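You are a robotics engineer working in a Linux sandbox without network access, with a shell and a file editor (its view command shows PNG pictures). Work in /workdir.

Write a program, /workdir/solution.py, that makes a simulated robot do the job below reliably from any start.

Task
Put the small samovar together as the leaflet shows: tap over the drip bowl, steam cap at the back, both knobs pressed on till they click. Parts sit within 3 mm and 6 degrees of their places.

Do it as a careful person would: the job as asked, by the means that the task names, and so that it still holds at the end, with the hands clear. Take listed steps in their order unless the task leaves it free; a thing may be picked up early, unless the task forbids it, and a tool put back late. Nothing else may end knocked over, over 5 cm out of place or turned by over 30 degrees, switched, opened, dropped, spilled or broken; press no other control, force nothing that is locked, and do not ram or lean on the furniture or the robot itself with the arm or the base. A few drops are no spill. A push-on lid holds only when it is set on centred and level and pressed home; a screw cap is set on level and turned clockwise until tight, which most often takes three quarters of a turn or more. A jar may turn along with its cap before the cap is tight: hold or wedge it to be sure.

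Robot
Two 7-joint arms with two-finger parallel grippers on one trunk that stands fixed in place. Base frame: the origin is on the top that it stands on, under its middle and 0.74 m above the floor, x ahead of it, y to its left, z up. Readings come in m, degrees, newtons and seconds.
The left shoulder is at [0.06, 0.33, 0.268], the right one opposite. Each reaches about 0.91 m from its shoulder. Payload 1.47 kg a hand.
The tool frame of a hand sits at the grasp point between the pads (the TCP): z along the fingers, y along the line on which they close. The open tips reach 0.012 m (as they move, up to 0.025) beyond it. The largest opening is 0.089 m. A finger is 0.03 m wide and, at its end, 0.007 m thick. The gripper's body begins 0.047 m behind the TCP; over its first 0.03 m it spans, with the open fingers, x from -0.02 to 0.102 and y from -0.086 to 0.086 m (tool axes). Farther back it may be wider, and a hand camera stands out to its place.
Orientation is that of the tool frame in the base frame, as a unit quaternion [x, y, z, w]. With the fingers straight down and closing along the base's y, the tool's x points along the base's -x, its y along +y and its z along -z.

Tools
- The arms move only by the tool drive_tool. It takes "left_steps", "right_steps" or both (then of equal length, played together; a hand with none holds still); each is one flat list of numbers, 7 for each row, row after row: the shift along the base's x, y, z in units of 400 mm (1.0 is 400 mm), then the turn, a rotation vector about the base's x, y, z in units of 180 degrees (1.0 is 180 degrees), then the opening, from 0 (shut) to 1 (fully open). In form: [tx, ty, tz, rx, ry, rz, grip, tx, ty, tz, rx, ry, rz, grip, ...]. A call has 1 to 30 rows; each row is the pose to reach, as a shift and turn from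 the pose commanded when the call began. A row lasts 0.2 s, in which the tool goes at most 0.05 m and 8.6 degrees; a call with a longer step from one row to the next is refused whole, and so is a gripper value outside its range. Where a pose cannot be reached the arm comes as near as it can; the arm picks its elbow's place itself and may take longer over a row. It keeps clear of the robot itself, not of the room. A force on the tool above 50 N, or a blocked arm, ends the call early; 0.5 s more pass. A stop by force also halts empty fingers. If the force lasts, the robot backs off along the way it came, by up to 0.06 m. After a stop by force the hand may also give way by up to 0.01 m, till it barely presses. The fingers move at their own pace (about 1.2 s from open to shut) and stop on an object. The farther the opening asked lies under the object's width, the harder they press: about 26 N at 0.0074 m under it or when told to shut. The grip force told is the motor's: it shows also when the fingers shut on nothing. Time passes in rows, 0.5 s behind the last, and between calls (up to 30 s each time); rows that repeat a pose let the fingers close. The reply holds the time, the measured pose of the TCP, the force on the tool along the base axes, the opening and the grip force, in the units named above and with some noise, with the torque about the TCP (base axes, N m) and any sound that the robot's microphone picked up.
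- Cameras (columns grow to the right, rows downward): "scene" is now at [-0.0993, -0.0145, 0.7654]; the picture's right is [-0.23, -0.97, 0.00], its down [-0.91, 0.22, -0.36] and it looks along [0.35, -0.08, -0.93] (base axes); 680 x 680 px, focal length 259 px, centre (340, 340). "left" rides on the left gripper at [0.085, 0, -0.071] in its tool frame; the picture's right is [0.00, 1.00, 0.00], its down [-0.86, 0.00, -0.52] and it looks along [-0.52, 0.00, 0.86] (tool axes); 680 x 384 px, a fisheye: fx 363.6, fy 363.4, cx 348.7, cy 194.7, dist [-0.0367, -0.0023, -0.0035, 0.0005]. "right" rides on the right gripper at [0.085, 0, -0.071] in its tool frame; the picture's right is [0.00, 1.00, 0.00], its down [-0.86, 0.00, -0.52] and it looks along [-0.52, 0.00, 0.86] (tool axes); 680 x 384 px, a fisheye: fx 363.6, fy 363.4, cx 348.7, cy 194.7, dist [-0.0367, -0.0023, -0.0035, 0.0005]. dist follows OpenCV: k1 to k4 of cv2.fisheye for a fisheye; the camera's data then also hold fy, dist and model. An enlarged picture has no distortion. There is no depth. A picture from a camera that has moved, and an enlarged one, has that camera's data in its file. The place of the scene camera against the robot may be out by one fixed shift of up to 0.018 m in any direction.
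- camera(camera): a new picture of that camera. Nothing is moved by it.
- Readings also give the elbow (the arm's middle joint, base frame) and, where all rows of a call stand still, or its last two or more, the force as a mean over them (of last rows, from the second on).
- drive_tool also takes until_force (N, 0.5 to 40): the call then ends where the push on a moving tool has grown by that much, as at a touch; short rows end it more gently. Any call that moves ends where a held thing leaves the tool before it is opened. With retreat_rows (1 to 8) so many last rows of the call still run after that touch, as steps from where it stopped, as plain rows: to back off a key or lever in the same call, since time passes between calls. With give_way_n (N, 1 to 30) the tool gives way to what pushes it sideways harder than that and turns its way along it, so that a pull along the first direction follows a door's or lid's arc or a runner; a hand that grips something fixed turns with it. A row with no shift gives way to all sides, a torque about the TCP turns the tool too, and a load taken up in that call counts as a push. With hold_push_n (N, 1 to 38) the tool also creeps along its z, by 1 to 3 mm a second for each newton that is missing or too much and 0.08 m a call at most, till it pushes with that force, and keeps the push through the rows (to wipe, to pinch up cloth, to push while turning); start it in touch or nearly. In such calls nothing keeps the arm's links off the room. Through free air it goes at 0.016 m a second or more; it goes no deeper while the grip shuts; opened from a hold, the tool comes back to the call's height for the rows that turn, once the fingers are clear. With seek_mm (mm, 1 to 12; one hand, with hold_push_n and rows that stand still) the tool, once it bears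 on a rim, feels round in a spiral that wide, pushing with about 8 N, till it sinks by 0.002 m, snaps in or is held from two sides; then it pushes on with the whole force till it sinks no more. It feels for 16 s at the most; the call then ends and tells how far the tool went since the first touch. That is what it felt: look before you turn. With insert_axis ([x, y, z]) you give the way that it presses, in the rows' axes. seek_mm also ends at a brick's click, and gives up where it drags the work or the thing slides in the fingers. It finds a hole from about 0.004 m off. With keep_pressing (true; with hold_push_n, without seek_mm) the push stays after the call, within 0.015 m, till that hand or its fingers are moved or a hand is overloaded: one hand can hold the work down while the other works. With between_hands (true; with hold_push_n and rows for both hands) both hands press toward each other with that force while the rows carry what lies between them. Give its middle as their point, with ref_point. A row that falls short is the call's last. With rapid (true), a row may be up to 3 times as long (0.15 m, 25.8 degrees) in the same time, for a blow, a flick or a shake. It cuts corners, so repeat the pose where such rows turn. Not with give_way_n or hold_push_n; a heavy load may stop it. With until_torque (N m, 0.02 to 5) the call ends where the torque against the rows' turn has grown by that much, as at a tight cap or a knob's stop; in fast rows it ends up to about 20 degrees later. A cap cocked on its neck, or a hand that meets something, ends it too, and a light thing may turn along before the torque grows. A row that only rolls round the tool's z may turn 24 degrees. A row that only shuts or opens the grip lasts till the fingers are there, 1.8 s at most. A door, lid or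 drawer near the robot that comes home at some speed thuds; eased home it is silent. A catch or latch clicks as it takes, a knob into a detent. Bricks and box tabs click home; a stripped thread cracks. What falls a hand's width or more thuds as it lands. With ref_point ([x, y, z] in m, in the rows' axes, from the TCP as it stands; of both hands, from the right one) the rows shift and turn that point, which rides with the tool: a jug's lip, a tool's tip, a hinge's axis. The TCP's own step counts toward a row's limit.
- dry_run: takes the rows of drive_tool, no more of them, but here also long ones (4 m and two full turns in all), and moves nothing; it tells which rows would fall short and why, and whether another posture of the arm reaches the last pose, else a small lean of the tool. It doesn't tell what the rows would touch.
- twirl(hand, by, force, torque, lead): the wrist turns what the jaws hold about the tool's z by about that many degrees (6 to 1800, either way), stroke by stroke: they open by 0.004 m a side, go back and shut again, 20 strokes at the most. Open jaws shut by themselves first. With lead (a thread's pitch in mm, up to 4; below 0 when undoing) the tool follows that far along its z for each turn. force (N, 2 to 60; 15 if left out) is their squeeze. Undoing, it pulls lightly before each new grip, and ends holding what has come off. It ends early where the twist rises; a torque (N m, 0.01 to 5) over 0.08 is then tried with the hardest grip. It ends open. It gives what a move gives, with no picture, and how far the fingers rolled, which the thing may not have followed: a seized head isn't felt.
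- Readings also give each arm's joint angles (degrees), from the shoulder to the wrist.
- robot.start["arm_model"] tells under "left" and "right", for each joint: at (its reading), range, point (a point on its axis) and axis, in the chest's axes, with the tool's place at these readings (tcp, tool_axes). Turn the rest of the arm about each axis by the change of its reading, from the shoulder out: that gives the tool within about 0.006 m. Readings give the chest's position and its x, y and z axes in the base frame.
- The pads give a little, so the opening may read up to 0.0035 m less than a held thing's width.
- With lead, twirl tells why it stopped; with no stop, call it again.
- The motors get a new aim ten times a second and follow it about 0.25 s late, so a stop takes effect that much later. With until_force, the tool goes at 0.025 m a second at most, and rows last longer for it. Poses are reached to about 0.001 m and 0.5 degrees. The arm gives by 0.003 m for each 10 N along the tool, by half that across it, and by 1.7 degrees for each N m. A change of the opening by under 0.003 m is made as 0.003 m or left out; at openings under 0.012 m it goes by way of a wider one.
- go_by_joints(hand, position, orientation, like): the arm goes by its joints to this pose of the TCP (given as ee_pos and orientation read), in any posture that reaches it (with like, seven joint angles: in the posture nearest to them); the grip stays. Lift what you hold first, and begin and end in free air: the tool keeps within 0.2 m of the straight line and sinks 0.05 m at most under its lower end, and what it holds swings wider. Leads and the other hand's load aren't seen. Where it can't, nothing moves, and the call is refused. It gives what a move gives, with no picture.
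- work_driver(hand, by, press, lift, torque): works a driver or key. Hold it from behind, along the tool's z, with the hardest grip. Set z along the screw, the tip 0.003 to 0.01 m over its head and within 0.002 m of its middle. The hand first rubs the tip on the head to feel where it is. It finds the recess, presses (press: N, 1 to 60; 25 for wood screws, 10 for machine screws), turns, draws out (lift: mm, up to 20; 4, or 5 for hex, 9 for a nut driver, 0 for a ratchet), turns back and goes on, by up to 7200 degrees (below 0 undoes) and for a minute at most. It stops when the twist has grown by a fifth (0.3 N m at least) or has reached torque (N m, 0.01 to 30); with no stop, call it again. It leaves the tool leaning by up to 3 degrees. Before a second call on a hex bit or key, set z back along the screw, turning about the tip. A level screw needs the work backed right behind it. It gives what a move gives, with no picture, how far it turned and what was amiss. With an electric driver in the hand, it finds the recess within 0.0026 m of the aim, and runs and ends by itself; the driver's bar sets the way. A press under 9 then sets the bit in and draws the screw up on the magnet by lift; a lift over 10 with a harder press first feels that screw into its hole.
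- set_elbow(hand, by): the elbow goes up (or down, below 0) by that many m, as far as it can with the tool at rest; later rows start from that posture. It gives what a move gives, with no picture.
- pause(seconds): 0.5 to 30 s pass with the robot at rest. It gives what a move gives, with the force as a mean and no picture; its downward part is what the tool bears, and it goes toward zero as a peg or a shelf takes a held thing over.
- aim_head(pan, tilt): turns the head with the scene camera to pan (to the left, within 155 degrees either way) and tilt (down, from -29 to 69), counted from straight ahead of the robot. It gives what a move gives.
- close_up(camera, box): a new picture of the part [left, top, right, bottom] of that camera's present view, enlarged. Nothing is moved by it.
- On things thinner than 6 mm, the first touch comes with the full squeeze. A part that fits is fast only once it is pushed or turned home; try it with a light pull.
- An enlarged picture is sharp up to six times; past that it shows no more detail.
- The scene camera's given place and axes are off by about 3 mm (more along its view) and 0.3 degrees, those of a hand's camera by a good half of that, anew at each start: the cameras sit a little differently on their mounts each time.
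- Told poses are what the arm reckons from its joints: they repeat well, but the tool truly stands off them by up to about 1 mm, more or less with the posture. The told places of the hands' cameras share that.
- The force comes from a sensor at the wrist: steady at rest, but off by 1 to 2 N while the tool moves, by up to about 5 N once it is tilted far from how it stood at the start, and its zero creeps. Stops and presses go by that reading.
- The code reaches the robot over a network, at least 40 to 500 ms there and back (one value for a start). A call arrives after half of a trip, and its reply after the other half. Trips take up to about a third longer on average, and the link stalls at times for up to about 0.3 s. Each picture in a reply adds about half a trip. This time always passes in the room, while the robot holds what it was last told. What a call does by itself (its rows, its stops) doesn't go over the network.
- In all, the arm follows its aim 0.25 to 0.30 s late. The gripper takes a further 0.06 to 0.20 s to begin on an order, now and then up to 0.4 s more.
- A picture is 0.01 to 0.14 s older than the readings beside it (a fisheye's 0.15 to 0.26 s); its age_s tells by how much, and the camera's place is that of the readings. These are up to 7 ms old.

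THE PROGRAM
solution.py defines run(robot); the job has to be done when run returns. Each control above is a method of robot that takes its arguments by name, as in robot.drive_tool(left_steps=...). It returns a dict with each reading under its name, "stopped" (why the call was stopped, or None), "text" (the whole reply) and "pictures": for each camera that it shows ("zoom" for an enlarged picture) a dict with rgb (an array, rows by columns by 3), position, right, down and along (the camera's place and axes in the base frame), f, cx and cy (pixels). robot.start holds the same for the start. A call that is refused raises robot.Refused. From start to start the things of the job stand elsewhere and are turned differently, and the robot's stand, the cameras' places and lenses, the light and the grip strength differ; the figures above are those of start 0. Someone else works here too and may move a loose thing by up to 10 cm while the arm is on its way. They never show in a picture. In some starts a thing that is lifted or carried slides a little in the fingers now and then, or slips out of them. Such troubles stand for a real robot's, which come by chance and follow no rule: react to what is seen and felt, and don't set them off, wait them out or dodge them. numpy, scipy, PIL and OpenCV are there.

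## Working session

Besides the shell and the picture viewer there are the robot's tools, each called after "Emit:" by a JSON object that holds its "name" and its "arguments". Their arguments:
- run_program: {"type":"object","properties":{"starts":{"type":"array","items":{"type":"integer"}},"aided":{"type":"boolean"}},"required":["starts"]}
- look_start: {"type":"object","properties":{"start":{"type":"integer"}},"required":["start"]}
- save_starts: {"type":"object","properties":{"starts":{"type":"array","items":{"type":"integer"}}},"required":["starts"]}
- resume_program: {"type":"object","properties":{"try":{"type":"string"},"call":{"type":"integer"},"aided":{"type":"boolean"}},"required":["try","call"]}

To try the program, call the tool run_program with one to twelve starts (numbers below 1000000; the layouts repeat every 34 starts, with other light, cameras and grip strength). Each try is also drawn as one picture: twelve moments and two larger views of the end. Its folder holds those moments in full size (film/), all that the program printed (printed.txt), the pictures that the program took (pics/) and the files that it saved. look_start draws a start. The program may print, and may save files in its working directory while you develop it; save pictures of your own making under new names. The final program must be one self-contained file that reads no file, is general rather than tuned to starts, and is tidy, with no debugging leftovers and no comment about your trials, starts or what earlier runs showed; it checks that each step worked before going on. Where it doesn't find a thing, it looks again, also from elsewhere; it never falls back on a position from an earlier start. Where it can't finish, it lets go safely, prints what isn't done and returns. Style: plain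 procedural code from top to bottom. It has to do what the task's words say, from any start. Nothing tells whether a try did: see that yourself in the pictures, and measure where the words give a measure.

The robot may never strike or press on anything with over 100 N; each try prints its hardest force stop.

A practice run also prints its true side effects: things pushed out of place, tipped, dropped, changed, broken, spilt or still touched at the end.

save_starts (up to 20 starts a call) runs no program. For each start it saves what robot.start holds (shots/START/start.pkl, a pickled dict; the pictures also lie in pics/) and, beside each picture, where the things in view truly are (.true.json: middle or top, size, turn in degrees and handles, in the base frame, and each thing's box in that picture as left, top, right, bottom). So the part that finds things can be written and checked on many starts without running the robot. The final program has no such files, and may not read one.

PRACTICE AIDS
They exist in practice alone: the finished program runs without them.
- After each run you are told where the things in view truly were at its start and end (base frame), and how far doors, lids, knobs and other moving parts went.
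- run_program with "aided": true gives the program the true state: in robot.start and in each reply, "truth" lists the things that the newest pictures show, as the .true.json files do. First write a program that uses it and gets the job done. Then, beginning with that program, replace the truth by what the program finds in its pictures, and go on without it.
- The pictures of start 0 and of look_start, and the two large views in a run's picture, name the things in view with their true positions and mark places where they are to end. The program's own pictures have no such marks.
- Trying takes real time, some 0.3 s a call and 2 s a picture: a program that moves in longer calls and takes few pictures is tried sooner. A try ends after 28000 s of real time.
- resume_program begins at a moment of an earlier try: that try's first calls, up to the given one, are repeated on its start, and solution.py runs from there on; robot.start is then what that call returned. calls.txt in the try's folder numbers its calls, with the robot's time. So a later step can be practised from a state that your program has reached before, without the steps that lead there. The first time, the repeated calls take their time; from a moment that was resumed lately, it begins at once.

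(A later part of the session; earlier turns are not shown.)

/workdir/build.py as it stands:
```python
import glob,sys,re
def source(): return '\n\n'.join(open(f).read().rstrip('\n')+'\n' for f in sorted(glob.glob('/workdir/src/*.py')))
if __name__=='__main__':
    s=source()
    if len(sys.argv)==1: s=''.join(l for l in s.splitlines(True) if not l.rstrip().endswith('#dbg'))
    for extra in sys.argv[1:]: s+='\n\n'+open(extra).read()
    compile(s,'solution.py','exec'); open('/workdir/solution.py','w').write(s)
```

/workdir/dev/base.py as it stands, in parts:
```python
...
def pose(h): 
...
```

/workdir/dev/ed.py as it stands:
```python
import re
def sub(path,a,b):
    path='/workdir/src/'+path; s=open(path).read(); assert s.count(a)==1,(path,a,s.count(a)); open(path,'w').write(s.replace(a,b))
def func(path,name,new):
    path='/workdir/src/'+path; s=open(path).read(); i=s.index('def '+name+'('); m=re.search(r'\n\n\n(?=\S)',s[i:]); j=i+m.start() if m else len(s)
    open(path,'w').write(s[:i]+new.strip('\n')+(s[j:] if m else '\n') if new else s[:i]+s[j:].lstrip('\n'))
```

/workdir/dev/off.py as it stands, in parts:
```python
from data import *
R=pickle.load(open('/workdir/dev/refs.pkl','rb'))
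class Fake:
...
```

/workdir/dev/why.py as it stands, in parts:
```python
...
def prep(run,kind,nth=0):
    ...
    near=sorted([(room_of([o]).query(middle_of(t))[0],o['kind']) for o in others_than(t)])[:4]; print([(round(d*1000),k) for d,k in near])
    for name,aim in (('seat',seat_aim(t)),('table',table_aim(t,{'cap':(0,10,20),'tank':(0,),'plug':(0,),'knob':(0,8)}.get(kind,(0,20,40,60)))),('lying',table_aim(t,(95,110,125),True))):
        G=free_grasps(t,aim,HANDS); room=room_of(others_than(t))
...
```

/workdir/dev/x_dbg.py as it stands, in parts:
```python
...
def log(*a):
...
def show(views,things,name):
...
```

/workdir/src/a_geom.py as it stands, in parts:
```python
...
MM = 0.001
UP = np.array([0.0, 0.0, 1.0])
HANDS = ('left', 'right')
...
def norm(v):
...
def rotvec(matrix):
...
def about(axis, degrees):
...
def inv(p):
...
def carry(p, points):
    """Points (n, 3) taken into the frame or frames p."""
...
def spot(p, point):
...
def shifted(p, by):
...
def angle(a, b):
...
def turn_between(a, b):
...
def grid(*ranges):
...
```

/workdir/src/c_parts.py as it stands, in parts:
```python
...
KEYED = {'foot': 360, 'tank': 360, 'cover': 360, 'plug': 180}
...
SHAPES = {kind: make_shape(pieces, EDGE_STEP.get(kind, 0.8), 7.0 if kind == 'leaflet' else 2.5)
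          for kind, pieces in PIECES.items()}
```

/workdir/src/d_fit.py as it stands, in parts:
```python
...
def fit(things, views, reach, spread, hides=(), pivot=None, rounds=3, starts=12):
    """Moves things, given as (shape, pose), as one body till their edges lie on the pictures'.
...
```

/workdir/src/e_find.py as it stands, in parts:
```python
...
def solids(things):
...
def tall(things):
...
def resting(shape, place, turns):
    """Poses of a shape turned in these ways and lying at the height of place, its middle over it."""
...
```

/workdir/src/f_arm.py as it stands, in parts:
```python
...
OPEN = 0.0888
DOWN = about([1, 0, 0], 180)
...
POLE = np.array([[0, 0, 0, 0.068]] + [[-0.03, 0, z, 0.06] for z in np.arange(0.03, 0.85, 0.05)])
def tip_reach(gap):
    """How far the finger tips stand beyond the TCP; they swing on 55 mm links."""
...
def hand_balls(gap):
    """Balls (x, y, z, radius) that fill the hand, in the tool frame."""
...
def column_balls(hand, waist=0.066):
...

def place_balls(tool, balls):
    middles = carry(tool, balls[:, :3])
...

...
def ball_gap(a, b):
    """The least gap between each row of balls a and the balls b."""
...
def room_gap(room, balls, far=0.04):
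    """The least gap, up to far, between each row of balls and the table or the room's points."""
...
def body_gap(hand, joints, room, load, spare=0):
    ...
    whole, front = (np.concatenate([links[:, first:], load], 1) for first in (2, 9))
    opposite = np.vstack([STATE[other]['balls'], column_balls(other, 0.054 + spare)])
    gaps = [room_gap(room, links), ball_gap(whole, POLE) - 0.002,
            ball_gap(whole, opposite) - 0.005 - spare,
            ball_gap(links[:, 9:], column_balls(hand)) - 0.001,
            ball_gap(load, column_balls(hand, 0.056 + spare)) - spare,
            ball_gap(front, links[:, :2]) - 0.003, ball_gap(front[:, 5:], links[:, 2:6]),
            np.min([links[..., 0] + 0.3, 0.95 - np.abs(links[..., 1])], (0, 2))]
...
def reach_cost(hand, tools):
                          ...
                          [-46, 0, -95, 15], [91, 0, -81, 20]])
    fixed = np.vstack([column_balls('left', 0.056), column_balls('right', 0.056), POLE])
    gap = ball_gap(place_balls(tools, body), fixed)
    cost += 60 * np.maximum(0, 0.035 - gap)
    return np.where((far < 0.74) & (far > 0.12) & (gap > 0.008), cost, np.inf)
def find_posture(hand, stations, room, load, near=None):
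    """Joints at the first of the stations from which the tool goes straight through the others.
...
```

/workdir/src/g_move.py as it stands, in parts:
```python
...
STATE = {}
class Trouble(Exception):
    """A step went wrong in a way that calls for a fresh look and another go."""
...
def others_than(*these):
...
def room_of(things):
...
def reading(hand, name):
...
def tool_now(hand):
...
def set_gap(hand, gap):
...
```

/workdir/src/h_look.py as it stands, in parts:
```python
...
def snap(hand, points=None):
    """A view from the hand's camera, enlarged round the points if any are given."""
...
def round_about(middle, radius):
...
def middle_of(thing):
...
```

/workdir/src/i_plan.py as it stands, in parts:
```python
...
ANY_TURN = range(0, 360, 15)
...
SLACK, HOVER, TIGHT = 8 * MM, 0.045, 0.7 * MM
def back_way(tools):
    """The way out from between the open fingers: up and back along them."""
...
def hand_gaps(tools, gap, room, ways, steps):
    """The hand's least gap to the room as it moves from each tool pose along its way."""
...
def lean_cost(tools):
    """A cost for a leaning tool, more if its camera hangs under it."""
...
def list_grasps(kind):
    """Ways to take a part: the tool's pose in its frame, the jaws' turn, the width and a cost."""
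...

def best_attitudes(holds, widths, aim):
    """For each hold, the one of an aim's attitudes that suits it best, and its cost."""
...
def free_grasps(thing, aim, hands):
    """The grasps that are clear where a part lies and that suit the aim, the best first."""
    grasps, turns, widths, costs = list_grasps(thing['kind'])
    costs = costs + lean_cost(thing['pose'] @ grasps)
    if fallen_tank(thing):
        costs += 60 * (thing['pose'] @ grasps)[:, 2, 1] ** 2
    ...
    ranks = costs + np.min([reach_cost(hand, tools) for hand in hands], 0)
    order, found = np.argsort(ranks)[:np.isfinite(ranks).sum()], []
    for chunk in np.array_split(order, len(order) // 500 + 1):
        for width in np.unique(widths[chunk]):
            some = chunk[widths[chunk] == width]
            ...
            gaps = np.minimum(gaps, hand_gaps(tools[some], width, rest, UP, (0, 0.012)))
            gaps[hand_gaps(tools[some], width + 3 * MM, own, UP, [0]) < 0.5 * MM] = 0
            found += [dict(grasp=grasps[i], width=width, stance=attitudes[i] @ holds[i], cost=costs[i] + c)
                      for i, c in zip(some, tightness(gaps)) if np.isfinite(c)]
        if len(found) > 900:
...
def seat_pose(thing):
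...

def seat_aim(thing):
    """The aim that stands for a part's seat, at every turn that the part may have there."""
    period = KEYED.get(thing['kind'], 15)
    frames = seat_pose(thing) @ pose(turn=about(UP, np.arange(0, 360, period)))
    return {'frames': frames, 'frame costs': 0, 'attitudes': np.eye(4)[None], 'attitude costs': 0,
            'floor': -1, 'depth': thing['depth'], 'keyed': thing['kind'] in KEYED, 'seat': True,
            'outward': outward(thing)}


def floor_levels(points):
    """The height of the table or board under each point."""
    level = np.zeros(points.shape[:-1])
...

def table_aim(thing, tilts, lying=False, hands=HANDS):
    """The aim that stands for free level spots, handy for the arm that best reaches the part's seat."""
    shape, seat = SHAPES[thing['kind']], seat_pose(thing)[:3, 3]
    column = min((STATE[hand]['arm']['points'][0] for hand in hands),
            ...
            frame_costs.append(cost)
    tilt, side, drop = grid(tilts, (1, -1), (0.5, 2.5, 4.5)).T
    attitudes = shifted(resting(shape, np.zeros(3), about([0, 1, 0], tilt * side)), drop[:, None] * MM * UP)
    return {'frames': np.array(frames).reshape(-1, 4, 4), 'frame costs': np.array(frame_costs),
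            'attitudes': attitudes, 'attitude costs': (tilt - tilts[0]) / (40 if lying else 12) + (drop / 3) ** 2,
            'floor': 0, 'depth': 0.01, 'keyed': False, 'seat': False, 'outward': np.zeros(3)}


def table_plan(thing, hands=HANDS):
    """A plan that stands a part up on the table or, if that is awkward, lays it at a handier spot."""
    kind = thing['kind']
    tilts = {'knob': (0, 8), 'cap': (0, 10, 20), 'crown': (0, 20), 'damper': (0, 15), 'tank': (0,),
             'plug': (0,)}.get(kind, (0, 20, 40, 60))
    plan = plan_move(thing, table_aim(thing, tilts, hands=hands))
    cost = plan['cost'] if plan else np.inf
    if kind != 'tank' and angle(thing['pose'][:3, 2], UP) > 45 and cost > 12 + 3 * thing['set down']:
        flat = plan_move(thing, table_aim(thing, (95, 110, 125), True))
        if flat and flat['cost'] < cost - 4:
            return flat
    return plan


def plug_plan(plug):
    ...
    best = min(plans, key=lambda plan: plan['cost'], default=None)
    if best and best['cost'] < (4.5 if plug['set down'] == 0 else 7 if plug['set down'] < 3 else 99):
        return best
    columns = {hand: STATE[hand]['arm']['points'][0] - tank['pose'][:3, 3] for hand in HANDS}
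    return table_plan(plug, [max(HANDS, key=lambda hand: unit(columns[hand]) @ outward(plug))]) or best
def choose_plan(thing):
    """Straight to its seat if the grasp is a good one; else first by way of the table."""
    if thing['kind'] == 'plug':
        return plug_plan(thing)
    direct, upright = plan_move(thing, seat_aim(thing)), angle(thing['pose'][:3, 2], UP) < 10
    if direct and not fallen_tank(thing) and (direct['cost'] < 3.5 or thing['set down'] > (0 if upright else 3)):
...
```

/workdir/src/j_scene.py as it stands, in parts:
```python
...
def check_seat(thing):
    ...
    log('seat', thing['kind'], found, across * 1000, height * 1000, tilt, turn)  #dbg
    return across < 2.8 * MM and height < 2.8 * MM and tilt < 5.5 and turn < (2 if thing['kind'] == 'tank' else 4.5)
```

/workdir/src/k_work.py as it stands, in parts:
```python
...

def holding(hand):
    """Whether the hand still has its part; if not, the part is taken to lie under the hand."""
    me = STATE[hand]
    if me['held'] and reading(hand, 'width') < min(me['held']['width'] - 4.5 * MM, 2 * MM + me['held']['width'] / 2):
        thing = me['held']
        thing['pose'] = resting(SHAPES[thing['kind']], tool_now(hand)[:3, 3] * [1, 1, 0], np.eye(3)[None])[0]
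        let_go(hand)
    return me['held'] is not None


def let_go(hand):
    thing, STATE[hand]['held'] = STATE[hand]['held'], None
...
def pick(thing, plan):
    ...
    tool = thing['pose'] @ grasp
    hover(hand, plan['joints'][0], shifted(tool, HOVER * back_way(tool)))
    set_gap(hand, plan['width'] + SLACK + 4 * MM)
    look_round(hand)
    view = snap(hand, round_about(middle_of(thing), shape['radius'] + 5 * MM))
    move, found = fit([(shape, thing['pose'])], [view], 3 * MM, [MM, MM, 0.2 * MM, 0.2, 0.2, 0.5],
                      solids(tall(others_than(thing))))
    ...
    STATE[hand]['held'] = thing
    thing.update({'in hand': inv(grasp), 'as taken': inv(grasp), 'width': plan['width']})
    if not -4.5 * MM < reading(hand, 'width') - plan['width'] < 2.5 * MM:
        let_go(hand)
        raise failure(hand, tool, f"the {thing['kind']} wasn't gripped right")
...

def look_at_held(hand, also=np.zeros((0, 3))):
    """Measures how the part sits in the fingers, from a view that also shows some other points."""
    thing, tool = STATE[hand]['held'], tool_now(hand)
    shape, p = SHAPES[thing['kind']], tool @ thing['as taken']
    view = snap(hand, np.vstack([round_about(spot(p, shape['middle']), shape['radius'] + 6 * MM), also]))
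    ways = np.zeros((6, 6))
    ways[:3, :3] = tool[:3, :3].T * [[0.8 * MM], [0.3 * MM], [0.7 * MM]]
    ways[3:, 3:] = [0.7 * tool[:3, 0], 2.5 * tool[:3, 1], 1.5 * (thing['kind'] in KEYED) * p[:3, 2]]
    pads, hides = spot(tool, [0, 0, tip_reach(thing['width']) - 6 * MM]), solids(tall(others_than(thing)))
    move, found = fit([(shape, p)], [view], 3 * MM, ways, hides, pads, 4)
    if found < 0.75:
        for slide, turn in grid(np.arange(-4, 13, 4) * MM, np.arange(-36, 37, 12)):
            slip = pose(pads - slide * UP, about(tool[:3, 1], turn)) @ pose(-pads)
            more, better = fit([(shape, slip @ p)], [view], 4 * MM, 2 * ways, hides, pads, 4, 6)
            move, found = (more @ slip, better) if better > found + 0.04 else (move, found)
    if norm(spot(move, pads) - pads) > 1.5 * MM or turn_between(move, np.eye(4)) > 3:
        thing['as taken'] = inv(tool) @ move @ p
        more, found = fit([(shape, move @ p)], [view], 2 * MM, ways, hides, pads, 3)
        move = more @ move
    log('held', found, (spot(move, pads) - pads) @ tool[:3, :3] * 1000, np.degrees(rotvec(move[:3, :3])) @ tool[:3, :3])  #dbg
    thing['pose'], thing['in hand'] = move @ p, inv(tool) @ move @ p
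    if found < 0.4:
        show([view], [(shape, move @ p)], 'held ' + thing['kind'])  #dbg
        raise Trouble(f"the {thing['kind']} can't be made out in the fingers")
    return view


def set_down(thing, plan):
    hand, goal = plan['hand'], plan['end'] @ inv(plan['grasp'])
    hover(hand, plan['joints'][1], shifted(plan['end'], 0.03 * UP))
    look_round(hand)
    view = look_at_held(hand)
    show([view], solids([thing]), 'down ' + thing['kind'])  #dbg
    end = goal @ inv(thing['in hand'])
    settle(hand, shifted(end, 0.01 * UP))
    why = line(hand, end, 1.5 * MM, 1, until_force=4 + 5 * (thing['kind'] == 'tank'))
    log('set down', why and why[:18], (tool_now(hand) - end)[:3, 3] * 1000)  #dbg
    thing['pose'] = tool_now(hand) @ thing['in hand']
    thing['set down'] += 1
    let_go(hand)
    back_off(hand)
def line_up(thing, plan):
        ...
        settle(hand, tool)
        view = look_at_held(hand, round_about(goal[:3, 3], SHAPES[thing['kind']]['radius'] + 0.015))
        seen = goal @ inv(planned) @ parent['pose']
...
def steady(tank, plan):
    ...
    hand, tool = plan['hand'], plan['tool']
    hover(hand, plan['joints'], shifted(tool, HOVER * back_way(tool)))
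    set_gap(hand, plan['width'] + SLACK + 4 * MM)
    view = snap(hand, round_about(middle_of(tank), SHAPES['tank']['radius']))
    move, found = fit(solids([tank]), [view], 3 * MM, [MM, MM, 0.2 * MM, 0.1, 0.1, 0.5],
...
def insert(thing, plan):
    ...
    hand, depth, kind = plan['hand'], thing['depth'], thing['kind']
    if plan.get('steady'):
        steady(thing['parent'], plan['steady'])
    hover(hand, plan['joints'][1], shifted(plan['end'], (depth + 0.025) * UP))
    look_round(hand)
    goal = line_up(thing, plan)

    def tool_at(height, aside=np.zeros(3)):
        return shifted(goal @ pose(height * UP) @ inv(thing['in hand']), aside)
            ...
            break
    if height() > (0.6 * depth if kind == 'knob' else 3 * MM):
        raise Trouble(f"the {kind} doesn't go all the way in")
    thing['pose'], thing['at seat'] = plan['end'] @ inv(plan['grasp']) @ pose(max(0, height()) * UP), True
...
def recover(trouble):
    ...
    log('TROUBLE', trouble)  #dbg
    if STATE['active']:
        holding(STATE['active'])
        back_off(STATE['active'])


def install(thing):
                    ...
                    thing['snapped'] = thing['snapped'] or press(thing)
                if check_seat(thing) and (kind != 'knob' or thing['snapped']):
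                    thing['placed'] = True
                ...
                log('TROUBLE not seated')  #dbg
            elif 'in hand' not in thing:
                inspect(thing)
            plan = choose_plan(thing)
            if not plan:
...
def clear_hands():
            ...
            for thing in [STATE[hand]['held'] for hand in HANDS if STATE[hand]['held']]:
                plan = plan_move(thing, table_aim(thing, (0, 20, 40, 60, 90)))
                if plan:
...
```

```bash
cd /workdir && cat > dev/dist.py <<'E'
import sys,glob,collections,numpy as np
D=collections.defaultdict(list)
for pat in sys.argv[1:]:
  for d in glob.glob(f'/workdir/runs/{pat}_start*'):
    kind=None
    try: L=open(d+'/log.txt').read().split('\n')
    except: continue
    for l in L:
        w=l.replace('[',' ').replace(']',' ').split()
        if len(w)<3: continue
        try:
            if w[1]=='plan': kind=w[2]
            elif w[1]=='seat': 
                for n,v in zip(('found','across','height','tilt','turn'),w[3:]): D['seat '+n,w[2]].append(abs(float(v)))
            elif w[1]=='before': D['pick',kind].append(float(w[3]))
            elif w[1]=='held': D['held',kind].append(float(w[2]))
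            elif w[1]=='target': D['target',kind].append(float(w[2]))
            elif w[1]=='parent': D['parent',w[2]].append(float(w[3]))
            elif w[1]=='inspect' and w[2]!='failed': D['insp sure',w[2]].append(float(w[4])); D['insp found',w[2]].append(float(w[5]))
            elif w[1]=='survey': D['survey',w[2]].append(float(w[3]))
        except Exception as e: pass
for n in sorted({k[0] for k in D}):
    hi=n in('seat across','seat height','seat tilt','seat turn')
    print(n,'|',' '.join(f"{k[1][:3]} {np.median(v):.2f}/{(max if hi else min)(v):.2f}" for k,v in sorted(D.items()) if k[0]==n and max(v)>0))
E
python dev/dist.py 025 030
```

```text
held | bow 0.90/0.43 cap 0.85/0.80 cov 0.89/0.77 cro 0.91/0.87 dam 0.89/0.83 gra 0.87/0.78 kno 0.87/0.76 plu 0.85/0.39 tan 0.91/0.72
insp found | bow 0.86/0.66 cap 0.86/0.71 cov 0.88/0.71 cro 0.79/0.66 dam 0.87/0.80 foo 0.88/0.84 gra 0.85/0.67 kno 0.83/0.63 plu 0.84/0.63 tan 0.87/0.80
insp sure | bow 0.88/0.75 cap 0.84/0.74 cov 0.80/0.73 cro 0.80/0.72 dam 0.85/0.82 foo 0.89/0.84 gra 0.87/0.77 kno 0.82/0.68 plu 0.84/0.70 tan 0.84/0.67
parent | cov 0.79/0.37 foo 0.77/0.60 tan 0.69/0.59
pick | bow 0.93/0.60 cap 0.86/0.65 cov 0.91/0.86 cro 0.93/0.68 dam 0.91/0.87 gra 0.89/0.82 kno 0.79/0.59 plu 0.87/0.80 tan 0.92/0.88
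seat across | bow 0.69/1.38 cap 0.65/2.63 cov 0.55/1.09 cro 0.97/1.47 dam 0.44/1.44 gra 0.59/1.53 kno 0.46/2.79 plu 0.21/1.25 tan 0.72/1.17
seat found | bow 0.88/0.77 cap 0.89/0.80 cov 0.85/0.69 cro 0.79/0.70 dam 0.88/0.76 gra 0.88/0.70 kno 0.79/0.65 plu 0.85/0.73 tan 0.88/0.86
seat height | bow 0.58/1.41 cap 0.25/1.22 cov 0.12/0.47 cro 0.27/0.73 dam 0.21/1.10 gra 0.24/1.10 kno 0.60/2.65 plu 0.29/0.92 tan 0.84/1.67
seat tilt | bow 0.32/1.13 cap 0.54/1.53 cov 0.22/0.96 cro 1.02/1.56 dam 0.30/1.38 gra 0.41/1.40 kno 0.50/2.39 plu 0.91/2.25 tan 0.27/0.59
seat turn | cov 0.14/0.40 plu 0.56/4.47 tan 0.18/0.68
survey | bow 0.86/0.81 cap 0.66/0.57 cov 0.80/0.78 cro 0.75/0.58 dam 0.76/0.66 foo 0.85/0.80 gra 0.83/0.77 kno 0.75/0.65 plu 0.69/0.61 tan 0.80/0.75
target | bow 0.76/0.62 cap 0.90/0.79 cov 0.85/0.82 cro 0.92/0.83 dam 0.76/0.65 gra 0.80/0.71 kno 0.88/0.33 plu 0.68/0.61 tan 0.94/0.81
```

```bash
cd /workdir && cp -r src /tmp/src_before && cat > /tmp/e1.py <<'E'
import sys; sys.path.insert(0,'/workdir/dev')
from ed import *
# 1: keep-out round the columns
sub('f_arm.py','''def place_balls(tool, balls):''','''def keep_out(hand):
    """Balls round an arm's column that the robot lets no hand into; they reach farther ahead."""
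    x, y, _ = STATE[hand]['arm']['points'][0]
    ahead = [[x + 0.018, y, z, 0.06] for z in np.arange(0, 0.28, 0.03)]
    return np.vstack([column_balls(hand, 0.054), ahead])


def place_balls(tool, balls):''')
sub('f_arm.py','''    opposite = np.vstack([STATE[other]['balls'], column_balls(other, 0.054 + spare)])
    gaps = [room_gap(room, links), ball_gap(whole, POLE) - 0.002,
            ball_gap(whole, opposite) - 0.005 - spare,
            ball_gap(links[:, 9:], column_balls(hand)) - 0.001,
            ball_gap(load, column_balls(hand, 0.056 + spare)) - spare,
''','''    gaps = [room_gap(room, links), ball_gap(whole, POLE) - 0.002,
            ball_gap(whole, STATE[other]['balls']) - 0.005 - spare,
            ball_gap(whole, keep_out(other)) - spare, ball_gap(load, keep_out(hand)) - spare,
            ball_gap(links[:, 9:], column_balls(hand)) - 0.001,
''')
sub('f_arm.py','''np.vstack([column_balls('left', 0.056), column_balls('right', 0.056), POLE])''','''np.vstack([keep_out('left'), keep_out('right'), POLE])''')
sub('f_arm.py','''    cost += 60 * np.maximum(0, 0.035 - gap)''','''    cost += 60 * np.maximum(0, 0.03 - gap)''')

# 3, 6: grasps
sub('i_plan.py','''def best_attitudes(''','''def rough_grasps(thing):
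    """Ways to take a part across its outline as it lies, in the form that list_grasps gives."""
    turn, pitch, aside, deep = grid(ANY_TURN, range(-60, 61, 10), range(-8, 9, 4), (0, 2, 4, 6)).T
    turns = about(UP, turn) @ about([0, 1, 0], pitch) @ DOWN
    spans = (carry(thing['pose'], SHAPES[thing['kind']]['hull']) - middle_of(thing)) @ turns[:, :, 1].T
    widths = np.minimum(np.ceil(np.ptp(spans, axis=0) / MM) * MM, OPEN - SLACK)
    offset = np.c_[aside * MM, (spans.max(0) + spans.min(0)) / 2, deep * MM - tip_reach(widths)]
    askew = np.sin(2 * np.radians(angle(turns[:, :, 1], thing['pose'][:3, 2])))
    cost = 3 * askew ** 2 + (aside / 8) ** 2 + (6 - deep) / 4
    return inv(thing['pose']) @ pose(middle_of(thing), turns) @ pose(offset), 0 * turn, widths, cost


def best_attitudes(''')
sub('i_plan.py','''    grasps, turns, widths, costs = list_grasps(thing['kind'])
    costs = costs + lean_cost(thing['pose'] @ grasps)
''','''    grasps, turns, widths, costs = rough_grasps(thing) if aim['rough'] else list_grasps(thing['kind'])
    costs = costs + lean_cost(thing['pose'] @ grasps)
    if thing['kind'] == 'plug' and aim['seat']:
        costs[turns % 90 > 0] = np.inf
''')
func('i_plan.py','seat_aim','''
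def seat_aim(thing):
    """The aim that stands for a part's seat, at every turn that the part may have there."""
    period = KEYED.get(thing['kind'], 15)
    frames = seat_pose(thing) @ pose(turn=about(UP, np.arange(0, 360, period)))
    if thing['kind'] == 'plug' and thing['at seat']:
        frames = frames[[turn_between(frames, thing['pose']).argmin()]]
    return {'frames': frames, 'frame costs': 0, 'attitudes': np.eye(4)[None], 'attitude costs': 0,
            'floor': -1, 'depth': thing['depth'], 'keyed': thing['kind'] in KEYED, 'seat': True,
            'rough': False, 'outward': outward(thing)}
''')
sub('i_plan.py','''def table_aim(thing, tilts, lying=False, hands=HANDS):
    """The aim that stands for free level spots, handy for the arm that best reaches the part's seat."""
''','''def table_aim(thing, tilts, hands=HANDS):
    """The aim that stands for free level spots, handy for the arm that best reaches the part's seat.

    The part is to arrive with one of the tilts or, if none are given, just as it is now.
    """
''')
sub('i_plan.py','''    tilt, side, drop = grid(tilts, (1, -1), (0.5, 2.5, 4.5)).T
    attitudes = shifted(resting(shape, np.zeros(3), about([0, 1, 0], tilt * side)), drop[:, None] * MM * UP)
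    return {'frames': np.array(frames).reshape(-1, 4, 4), 'frame costs': np.array(frame_costs),
            'attitudes': attitudes, 'attitude costs': (tilt - tilts[0]) / (40 if lying else 12) + (drop / 3) ** 2,
            'floor': 0, 'depth': 0.01, 'keyed': False, 'seat': False, 'outward': np.zeros(3)}
''','''    tilt, side, drop = grid(tilts or [0], (1, -1), (0.5, 2.5, 4.5)).T
    turns = about([0, 1, 0], tilt * side) @ (np.eye(3) if tilts else thing['pose'][:3, :3])
    return {'frames': np.array(frames).reshape(-1, 4, 4), 'frame costs': np.array(frame_costs),
            'attitudes': shifted(resting(shape, np.zeros(3), turns), drop[:, None] * MM * UP),
            'attitude costs': (tilt - tilt[0]) / (40 if tilt[0] else 12) + (drop / 3) ** 2,
            'floor': 0, 'depth': 0.01, 'keyed': not tilts, 'seat': False, 'rough': not tilts,
            'outward': np.zeros(3)}
''')
func('i_plan.py','table_plan','''
def table_plan(thing, hands=HANDS):
    """A plan that stands a part up on the table or, if that is awkward, lays it at a handier spot."""
    upright = {'knob': (0, 8), 'cap': (0, 10, 20), 'crown': (0, 20), 'damper': (0, 15), 'tank': (0,),
               'plug': (0,)}.get(thing['kind'], (0, 20, 40, 60))
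    best = plan_move(thing, table_aim(thing, upright, hands))
    for tilts, handicap in (((95, 110, 125), 4), ((), 8)):
        cost = best['cost'] if best else np.inf
        if thing['kind'] != 'tank' and cost > 12 + 3 * thing['set down']:
            plan = plan_move(thing, table_aim(thing, tilts))
            if plan and plan['cost'] + handicap < cost:
                best = dict(plan, cost=plan['cost'] + handicap)
    return best
''')
sub('i_plan.py','''    if best and best['cost'] < (4.5 if plug['set down'] == 0 else 7 if plug['set down'] < 3 else 99):
        return best
''','''    if plug['at seat'] or best and best['cost'] < (4.5, 7, 7, np.inf)[min(plug['set down'], 3)]:
        return best
''')
sub('i_plan.py','''    if thing['kind'] == 'plug':
        return plug_plan(thing)
''','''    if 'in hand' in thing and not thing['made out']:
        return table_plan(thing)
    if thing['kind'] == 'plug':
        return plug_plan(thing)
''')

# 2, 4: the held part
func('k_work.py','holding','''
def holding(hand):
    """Whether the hand still has its part; if not, the part is taken to lie under the hand."""
    thing = STATE[hand]['held']
    if thing and ('left the tool' in str(STATE['reply'].get('stopped')) or reading(hand, 'width')
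                  < min(thing['width'] - 4.5 * MM, 2 * MM + thing['width'] / 2)):
        under = tool_now(hand)[:3, 3] * [1, 1, 0]
        thing['pose'] = resting(SHAPES[thing['kind']], under, np.eye(3)[None])[0]
        let_go(hand)
    return STATE[hand]['held'] is not None
''')
sub('k_work.py','''    hover(hand, plan['joints'][0], shifted(tool, HOVER * back_way(tool)))
    set_gap(hand, plan['width'] + SLACK + 4 * MM)
    look_round(hand)
''','''    set_gap(hand, plan['width'] + SLACK + 4 * MM)
    hover(hand, plan['joints'][0], shifted(tool, HOVER * back_way(tool)))
    look_round(hand)
''')
sub('k_work.py','''    thing.update({'in hand': inv(grasp), 'as taken': inv(grasp), 'width': plan['width']})
    if not -4.5 * MM < reading(hand, 'width') - plan['width'] < 2.5 * MM:
''','''    rough, width = plan['aim']['rough'], reading(hand, 'width')
    thing.update({'in hand': inv(grasp), 'as taken': inv(grasp), 'width': plan['width'],
                  'made out': not rough})
    if not (2.5 * MM if rough else plan['width'] - 4.5 * MM) < width < plan['width'] + 2.5 * MM:
''')
func('k_work.py','look_at_held','''
def look_at_held(hand, also=np.zeros((0, 3))):
    """Measures how the part sits in the fingers, from a view that also shows some other points."""
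    thing, tool = STATE[hand]['held'], tool_now(hand)
    shape, p = SHAPES[thing['kind']], tool @ thing['as taken']
    middle, spin = spot(p, shape['middle']), 1.5 * (thing['kind'] in ('tank', 'cover'))
    view = snap(hand, np.vstack([round_about(middle, shape['radius'] + 6 * MM), also]))
    ways = np.zeros((6, 6))
    ways[:3, :3] = tool[:3, :3].T * [[0.8 * MM], [0.3 * MM], [0.7 * MM]]
    ways[3:, 3:] = [0.7 * tool[:3, 0], 2.5 * tool[:3, 1], spin * p[:3, 2]]
    pads = spot(tool, [0, 0, tip_reach(thing['width']) - 6 * MM])
    hides = solids(tall(others_than(thing)))
    move, found = fit([(shape, p)], [view], 3 * MM, ways, hides, pads, 4)
    if found < 0.75:
        best = found + 0.04
        for slide, turn in grid(np.arange(-4, 13, 4) * MM, np.arange(-36, 37, 12)):
            slip = pose(pads - slide * UP, about(tool[:3, 1], turn)) @ pose(-pads)
            more, share = fit([(shape, slip @ p)], [view], 4 * MM, 2 * ways, hides, pads, 4, 6)
            score = share - turn_between(more @ slip, np.eye(4)) / 150
            if score > best:
                move, found, best = more @ slip, share, score
    thing['made out'] = found > 0.4
    if not thing['made out']:
        log('held', found); show([view], [(shape, move @ p)], 'held ' + thing['kind'])  #dbg
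        return view
    if norm(spot(move, pads) - pads) > 1.5 * MM or turn_between(move, np.eye(4)) > 3:
        thing['as taken'] = inv(tool) @ move @ p
        move = fit([(shape, move @ p)], [view], 2 * MM, ways, hides, pads, 3)[0] @ move
    log('held', found, (spot(move, pads) - pads) @ tool[:3, :3] * 1000, np.degrees(rotvec(move[:3, :3])) @ tool[:3, :3])  #dbg
    thing['pose'], thing['in hand'] = move @ p, inv(tool) @ move @ p
    return view


def check_hold(thing, plan, also=np.zeros((0, 3))):
    """Looks at the held part and makes sure that it sits about as the plan takes it to."""
    view = look_at_held(plan['hand'], also)
    if not thing['made out'] or turn_between(thing['in hand'], inv(plan['grasp'])) > 10:
        raise Trouble(f"the {thing['kind']} has shifted in the fingers")
    return view
''')
sub('k_work.py','''    view = look_at_held(hand)
    show([view], solids([thing]), 'down ' + thing['kind'])  #dbg
''','''    if thing['made out']:
        check_hold(thing, plan)
''')
sub('k_work.py','''        view = look_at_held(hand, round_about(goal[:3, 3], SHAPES[thing['kind']]['radius'] + 0.015))''','''        view = check_hold(thing, plan, round_about(goal[:3, 3], SHAPES[thing['kind']]['radius'] + 0.015))''')
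sub('k_work.py','''    hover(hand, plan['joints'], shifted(tool, HOVER * back_way(tool)))
    set_gap(hand, plan['width'] + SLACK + 4 * MM)
''','''    set_gap(hand, plan['width'] + SLACK + 4 * MM)
    hover(hand, plan['joints'], shifted(tool, HOVER * back_way(tool)))
''')
sub('k_work.py','''    if plan.get('steady'):
        steady(thing['parent'], plan['steady'])
    hover''','''    if plan.get('steady') and not STATE.get('steadying'):
        steady(thing['parent'], plan['steady'])
    hover''')
sub('k_work.py','''        view = look_at_held(hand)
        show([view], solids([thing]), 'in ' + kind)  #dbg
''','''        look_at_held(hand)
''')
sub('k_work.py','''    if height() > (0.6 * depth if kind == 'knob' else 3 * MM):
''','''    if height() > (0.6 * depth if kind == 'knob' else 3 * MM) and not thing['snapped']:
''')
sub('k_work.py','''    goal = line_up(thing, plan)

''','''    goal, thing['snapped'] = line_up(thing, plan), False

''')
sub('k_work.py','''    if STATE['active']:
        holding(STATE['active'])
        back_off(STATE['active'])
''','''    hand = STATE['active']
    if hand:
        back_off(hand, HOVER + (STATE[hand]['held']['depth'] if holding(hand) else 0))
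''')
sub('k_work.py','''                if check_seat(thing) and (kind != 'knob' or thing['snapped']):''','''                if any(check_seat(thing) for _ in range(2)) and (kind != 'knob' or thing['snapped']):''')
sub('k_work.py','''            if 'in hand' not in thing:
                pick(thing, plan)
''','''            if thing['at seat'] and plan.get('steady'):
                steady(thing['parent'], plan['steady'])
            if 'in hand' not in thing:
                pick(thing, plan)
''')
sub('k_work.py','''                plan = plan_move(thing, table_aim(thing, (0, 20, 40, 60, 90)))''','''                plan = table_plan(thing)''')
# 5
sub('j_scene.py','''    return across < 2.8 * MM and height < 2.8 * MM and tilt < 5.5 and turn < (2 if thing['kind'] == 'tank' else 4.5)''',
'''    most = {'bowl': 2.6, 'knob': 5}.get(thing['kind'], 3.2) * MM
    return across < 4.5 * MM and height < most and tilt < 5.5 and turn < (2 if thing['kind'] == 'tank' else 4)''')
E
python /tmp/e1.py && python build.py dev/x_dbg.py && sed -i "s/table_aim(t,(95,110,125),True))/table_aim(t,(95,110,125))),('rough',table_aim(t,()))/" dev/why.py && cd dev && export OMP_NUM_THREADS=1 OPENBLAS_NUM_THREADS=1 && time python why.py 10:cap
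```

```text
== 10:cap [ 0.1426 -0.2679  0.0161] [-0.8048 -0.0493 -0.5915] low -0.00034338313178278526
[(27, 'parts board'), (51, 'damper'), (143, 'knob'), (162, 'knob')]
seat 24 grasps 0 [] NONE
table 120 grasps 0 [] NONE
lying 120 grasps 137 [(4.9, 24, [1.2, 1.6], 106), (5.5, 16, [1.4, 2.0], 107), (7.0, 31, [1.0, 1.2], 97), (7.9, 31, [1.0, 1.2], 97), (9.0, 40, [0.6, 0.9], 91)] NONE
rough 120 grasps 129 [(2.5, 20, [1.5, 1.9], 109), (3.0, 30, [0.9, 0.9], 99), (4.8, 40, [0.2, 0.6], 84), (5.8, 30, [0.9, 1.6], 102), (7.3, 30, [1.3, 2.0], 100)] l8.3 50>50 T126
real	0m21.299s
user	0m20.145s
sys	0m0.883s
```

```bash
cd /workdir/dev && export OMP_NUM_THREADS=1 OPENBLAS_NUM_THREADS=1 && cat > /tmp/t1.py <<'E'
import sys; sys.path.insert(0,'/workdir/dev')
from why import *
t=prep('10','cap'); p=t['pose']; room=room_of(others_than(t))
print(norm(middle_of(t)[:2]-[.06,-.33]))
for name,aim in (('lying',table_aim(t,(95,110,125))),('rough',table_aim(t,()))):
    G=free_grasps(t,aim,HANDS); print(name)
    for g in G[::8]:
        T=p@g['grasp']; hb=hand_balls(g['width']+SLACK); B=place_balls(T,hb); gs=np.array([ball_gap(b[None],keep_out('right')) for b in B]); k=gs.argmin()
        print(round(g['cost'],1),round(g['width']*1e3),round(angle(T[:3,2],-UP)),'gap',round(gs[k]*1e3,1),(hb[k]*1e3).round(),[find_posture(h,[shifted(T,HOVER*back_way(T)),T],room,hb) is not None for h in HANDS])
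E
python /tmp/t1.py
```

```text
0.09556430055274062
lying
4.9 18 24 gap -0.0 [-12.  16.  22.   4.] [False, False]
5.7 18 24 gap -1.6 [-12.  16.  22.   4.] [False, False]
6.1 18 16 gap 3.9 [-46.   7. -88.  13.] [False, False]
6.6 18 39 gap -1.7 [-12.  16.  22.   4.] [False, False]
6.8 18 24 gap -0.2 [-12.  16.  22.   4.] [False, False]
7.0 18 31 gap -5.5 [-12.  16.  22.   4.] [False, False]
7.1 18 31 gap -2.0 [-12.  16.  22.   4.] [False, False]
7.4 18 39 gap 0.1 [-12.  16.  22.   4.] [False, False]
7.6 18 31 gap -3.3 [-12.  16.  22.   4.] [False, False]
7.9 18 33 gap -1.7 [ 12. -16.  22.   4.] [False, False]
8.0 18 31 gap -5.0 [-12.  16.  22.   4.] [False, False]
8.4 18 40 gap 1.4 [ 12. -16.  22.   4.] [False, False]
8.5 18 33 gap 1.1 [-12.  16.  22.   4.] [False, False]
8.7 18 31 gap -7.2 [-12.  16.  22.   4.] [False, False]
9.1 18 33 gap -2.4 [ 12. -16.  22.   4.] [False, False]
9.4 18 40 gap 0.2 [ 12. -16.  22.   4.] [False, False]
10.1 18 39 gap -5.2 [-12.  16.  22.   4.] [False, False]
11.4 18 40 gap -1.7 [-12.  16.  22.   4.] [False, False]
rough
2.5 19 20 gap 4.3 [-12.  17.  22.   4.] [False, False]
3.3 19 30 gap -3.7 [-12.  17.  22.   4.] [False, False]
3.8 19 30 gap -3.3 [-12.  17.  22.   4.] [False, False]
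4.2 19 30 gap -1.4 [-12.  17.  22.   4.] [False, False]
4.5 19 40 gap -1.9 [-12.  17.  22.   4.] [False, False]
4.8 19 30 gap 1.7 [-12.  17.  22.   4.] [False, False]
5.1 23 30 gap 0.2 [-12.  19.  22.   4.] [False, False]
5.4 19 60 gap -0.1 [ 12. -17.  22.   4.] [False, False]
5.7 24 30 gap 5.4 [-12.  20.  21.   4.] [False, False]
5.9 24 30 gap 9.0 [-12.  20.  21.   4.] [True, True]
6.2 24 30 gap 6.1 [-12.  20.  21.   4.] [False, False]
6.5 19 60 gap -1.2 [ 12. -17.  22.   4.] [False, False]
6.9 26 40 gap -3.9 [-12. -20.  21.   4.] [False, False]
7.3 26 30 gap -5.0 [-12. -20.  21.   4.] [False, False]
7.5 26 30 gap -3.2 [-12. -20.  21.   4.] [False, False]
8.1 26 50 gap -3.0 [ 3. 26. 10.  5.] [False, False]
9.0 27 40 gap -2.8 [-12. -21.  21.   4.] [False, False]
```

```bash
cd /workdir && cat > /tmp/e2.py <<'E'
import sys; sys.path.insert(0,'/workdir/dev')
from ed import *
sub('i_plan.py','''            gaps[hand_gaps(tools[some], width + 3 * MM, own, UP, [0]) < 0.5 * MM] = 0
''','''            gaps[hand_gaps(tools[some], width + 3 * MM, own, UP, [0]) < 0.5 * MM] = 0
            gaps[ball_gap(place_balls(tools[some], hand_balls(width + SLACK)), columns) < 8 * MM] = 0
''')
sub('i_plan.py','''    order, found = np.argsort(ranks)[:np.isfinite(ranks).sum()], []
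''','''    order, found = np.argsort(ranks)[:np.isfinite(ranks).sum()], []
    columns = np.vstack([keep_out(hand) for hand in HANDS])
''')
E
python /tmp/e2.py && python build.py dev/x_dbg.py && cd dev && export OMP_NUM_THREADS=1 OPENBLAS_NUM_THREADS=1 && time python why.py 10:cap; (python off.py 0 > /tmp/off0.txt 2>&1 &) ; (python off.py 1 > /tmp/off1.txt 2>&1 &); sleep 500; cat /tmp/off0.txt /tmp/off1.txt
```

```text
== 10:cap [ 0.1426 -0.2679  0.0161] [-0.8048 -0.0493 -0.5915] low -0.00034338313178278526
[(27, 'parts board'), (51, 'damper'), (143, 'knob'), (162, 'knob')]
seat 24 grasps 0 [] NONE
table 120 grasps 0 [] NONE
lying 120 grasps 0 [] NONE
rough 120 grasps 5 [(5.9, 30, [0.3, 0.8], 101)] l7.7 30>30 T126
start0 |gra(19) r1.7 12>8 |bow(0) r2.3 15>15 |tan(0) l0.6 0>0 |plu(0) r1.2 0>0 T0 l3.2 0>0 |cov(0) r0.6 0>0 |cap(0) r1.3 0>0 |kno(180) l10.9 20>20 T180 l4.8 63>30 T0 l1.0 0>0 |kno(93) r8.5 4>3 T95 r5.3 40>53 T0 l0.5 0>0 |cro(0) r2.3 15>15 |dam(0) r1.8 0>0 t104
start2 |gra(0) r0.7 0>0 |bow(0) r0.5 0>0 |tan(0) l1.1 0>0 |plu(0) r0.8 0>0 T0 l2.7 0>0 |cov(9) r0.7 9>0 |cap(0) r1.3 7>8 |kno(93) r6.8 55>38 T0 r0.7 0>0 |kno(93) r8.2 26>60 T8 r0.5 0>0 |cro(0) r0.6 0>0 |dam(0) r0.7 0>0 t62
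start4 |gra(1) l0.6 1>0 |bow(0) r1.8 15>15 |tan(0) l0.6 0>0 |plu(0) r3.8 0>0 |cov(0) r0.7 0>0 |cap(88) r7.3 58>20 T10 l1.4 0>0 |kno(94) r7.9 4>3 T95 l6.3 61>38 T0 l0.6 0>0 |kno(94) r6.9 57>38 T0 r1.4 8>7 |cro(20) r3.6 10>15 T0 l0.7 0>0 |dam(23) r1.0 23>0 t94
start7 |gra(1) r0.4 1>1 |bow(1) r0.6 1>1 |tan(0) r1.3 0>1 |plu(0) r2.8 0>1 |cov(0) r0.5 0>1 |cap(0) r0.9 0>1 |kno(93) r7.4 48>37 T8 r0.5 0>1 |kno(94) r7.5 19>67 T8 r0.7 0>1 |cro(0) r1.3 0>1 |dam(0) r0.7 0>1 t37
start9 |gra(17) r1.8 9>7 |bow(0) l2.3 15>15 |tan(0) l0.5 0>0 |plu(1) r4.1 1>0 |cov(0) r0.5 0>0 |cap(0) r1.4 0>0 |kno(93) r8.1 5>3 T95 r6.2 57>38 T0 r0.6 0>0 |kno(94) r10.6 19>67 T8 l0.5 0>0 |cro(13) r1.3 13>0 |dam(0) r0.8 0>0 t52
start12 |gra(23) l1.0 16>7 |bow(1) r0.6 1>0 |tan(0) r0.7 0>0 |plu(0) r2.9 0>0 |cov(0) r0.5 0>0 |cap(0) r1.0 0>0 |kno(92) r7.0 55>38 T0 r0.6 0>0 |kno(94) r7.4 49>37 T8 r0.5 0>0 |cro(0) r0.9 0>0 |dam(0) r0.5 0>0 t46
start17 |gra(0) r0.9 0>0 |bow(0) r2.3 15>15 |tan(0) l0.5 0>0 |plu(100) r11.7 32>68 T0 r3.8 0>0 |cov(0) r0.7 0>0 |cap(0) r1.5 0>0 |kno(79) r5.5 26>53 T0 l0.6 0>0 |kno(92) r6.5 62>30 T0 l0.6 0>0 |cro(1) r0.7 1>0 |dam(0) r0.7 0>0 t63
start1 |gra(0) r0.8 0>0 |bow(0) r0.6 0>0 |tan(0) l1.1 0>0 |plu(0) r0.8 0>0 T0 l3.7 0>0 |cov(0) r0.7 0>0 |cap(0) r1.1 0>0 |kno(43) r3.3 6>45 |kno(94) r7.0 56>30 T8 r0.6 0>0 |cro(0) r2.3 0>0 |dam(22) r1.1 22>0 t54
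start3 |gra(0) r0.6 0>0 |bow(25) l2.4 19>15 |tan(1) r1.0 1>0 |plu(0) r1.1 0>0 T0 r4.3 0>0 |cov(0) r0.4 0>0 |cap(0) r1.5 7>8 |kno(144) r9.8 18>3 T125 l5.5 36>60 T0 r0.6 0>0 |kno(94) r9.2 27>60 T8 r0.6 0>0 |cro(17) r3.2 14>30 |dam(0) r0.5 0>0 t74
start6 |gra(0) r0.5 0>0 |bow(26) r1.5 15>15 |tan(0) r0.8 0>0 |plu(0) r3.0 0>0 |cov(0) r0.7 0>0 |cap(0) r1.1 0>0 |kno(93) l7.6 56>30 T8 r0.4 0>0 |kno(92) r6.6 62>22 T8 r0.6 0>0 |cro(13) r0.8 13>0 |dam(0) r2.0 8>7 t46
start8 |gra(0) l1.1 0>0 |bow(25) r3.9 25>45 T0 r2.5 0>0 |tan(1) l0.5 1>0 |plu(0) r4.3 0>0 |cov(0) r1.2 0>0 |cap(0) r1.0 0>0 |kno(94) r8.3 49>37 T8 r0.5 0>0 |kno(94) r11.1 19>67 T8 l0.5 0>0 |cro(0) r2.3 15>15 |dam(31) r1.5 24>8 t55
start10 |gra(0) l4.1 30>30 T0 r0.9 0>0 |bow(0) l1.6 0>0 |tan(0) l0.4 0>0 |plu(1) r3.7 8>8 T0 r3.5 0>0 |cov(0) r0.7 0>0 |cap(126) l15.7 30>30 T126 l4.3 70>23 T0 l0.9 0>0 |kno(94) r7.3 57>30 T8 l0.5 0>0 |kno(94) l6.1 64>22 T8 l0.7 0>0 |cro(0) l0.4 0>0 |dam(29) l1.8 15>22 t72
start13 |gra(0) r0.7 0>0 |bow(21) r1.7 9>30 |tan(0) l0.9 0>0 |plu(0) r3.2 0>0 |cov(9) r1.4 12>15 |cap(0) r1.1 0>0 |kno(110) r8.7 20>5 T95 r4.4 63>30 T0 r0.6 0>0 |kno(91) r6.9 61>22 T8 r0.6 0>0 |cro(0) r1.1 0>0 |dam(0) r0.7 0>0 t63
start18 |gra(0) r0.5 0>0 |bow(0) r0.4 0>0 |tan(46) l5.1 16>30 T0 r0.6 0>0 |plu(100) r10.2 3>3 T95 r5.5 73>23 T0 l2.7 0>0 |cov(1) r0.6 1>0 |cap(1) r1.1 1>0 |kno(0) r1.3 0>0 |kno(94) r7.2 64>22 T8 r0.6 0>0 |cro(16) r2.9 2>15 |dam(20) r1.0 6>15 t59
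real	0m12.717s
user	0m11.742s
sys	0m0.894s
```

```bash
cd /workdir && python - <<'E'
import sys; sys.path.insert(0,'/workdir/dev')
from ed import *
sub('i_plan.py','((), 8)):','((), 12)):')
E
python build.py dev/x_dbg.py
```

```text
(no output)
```

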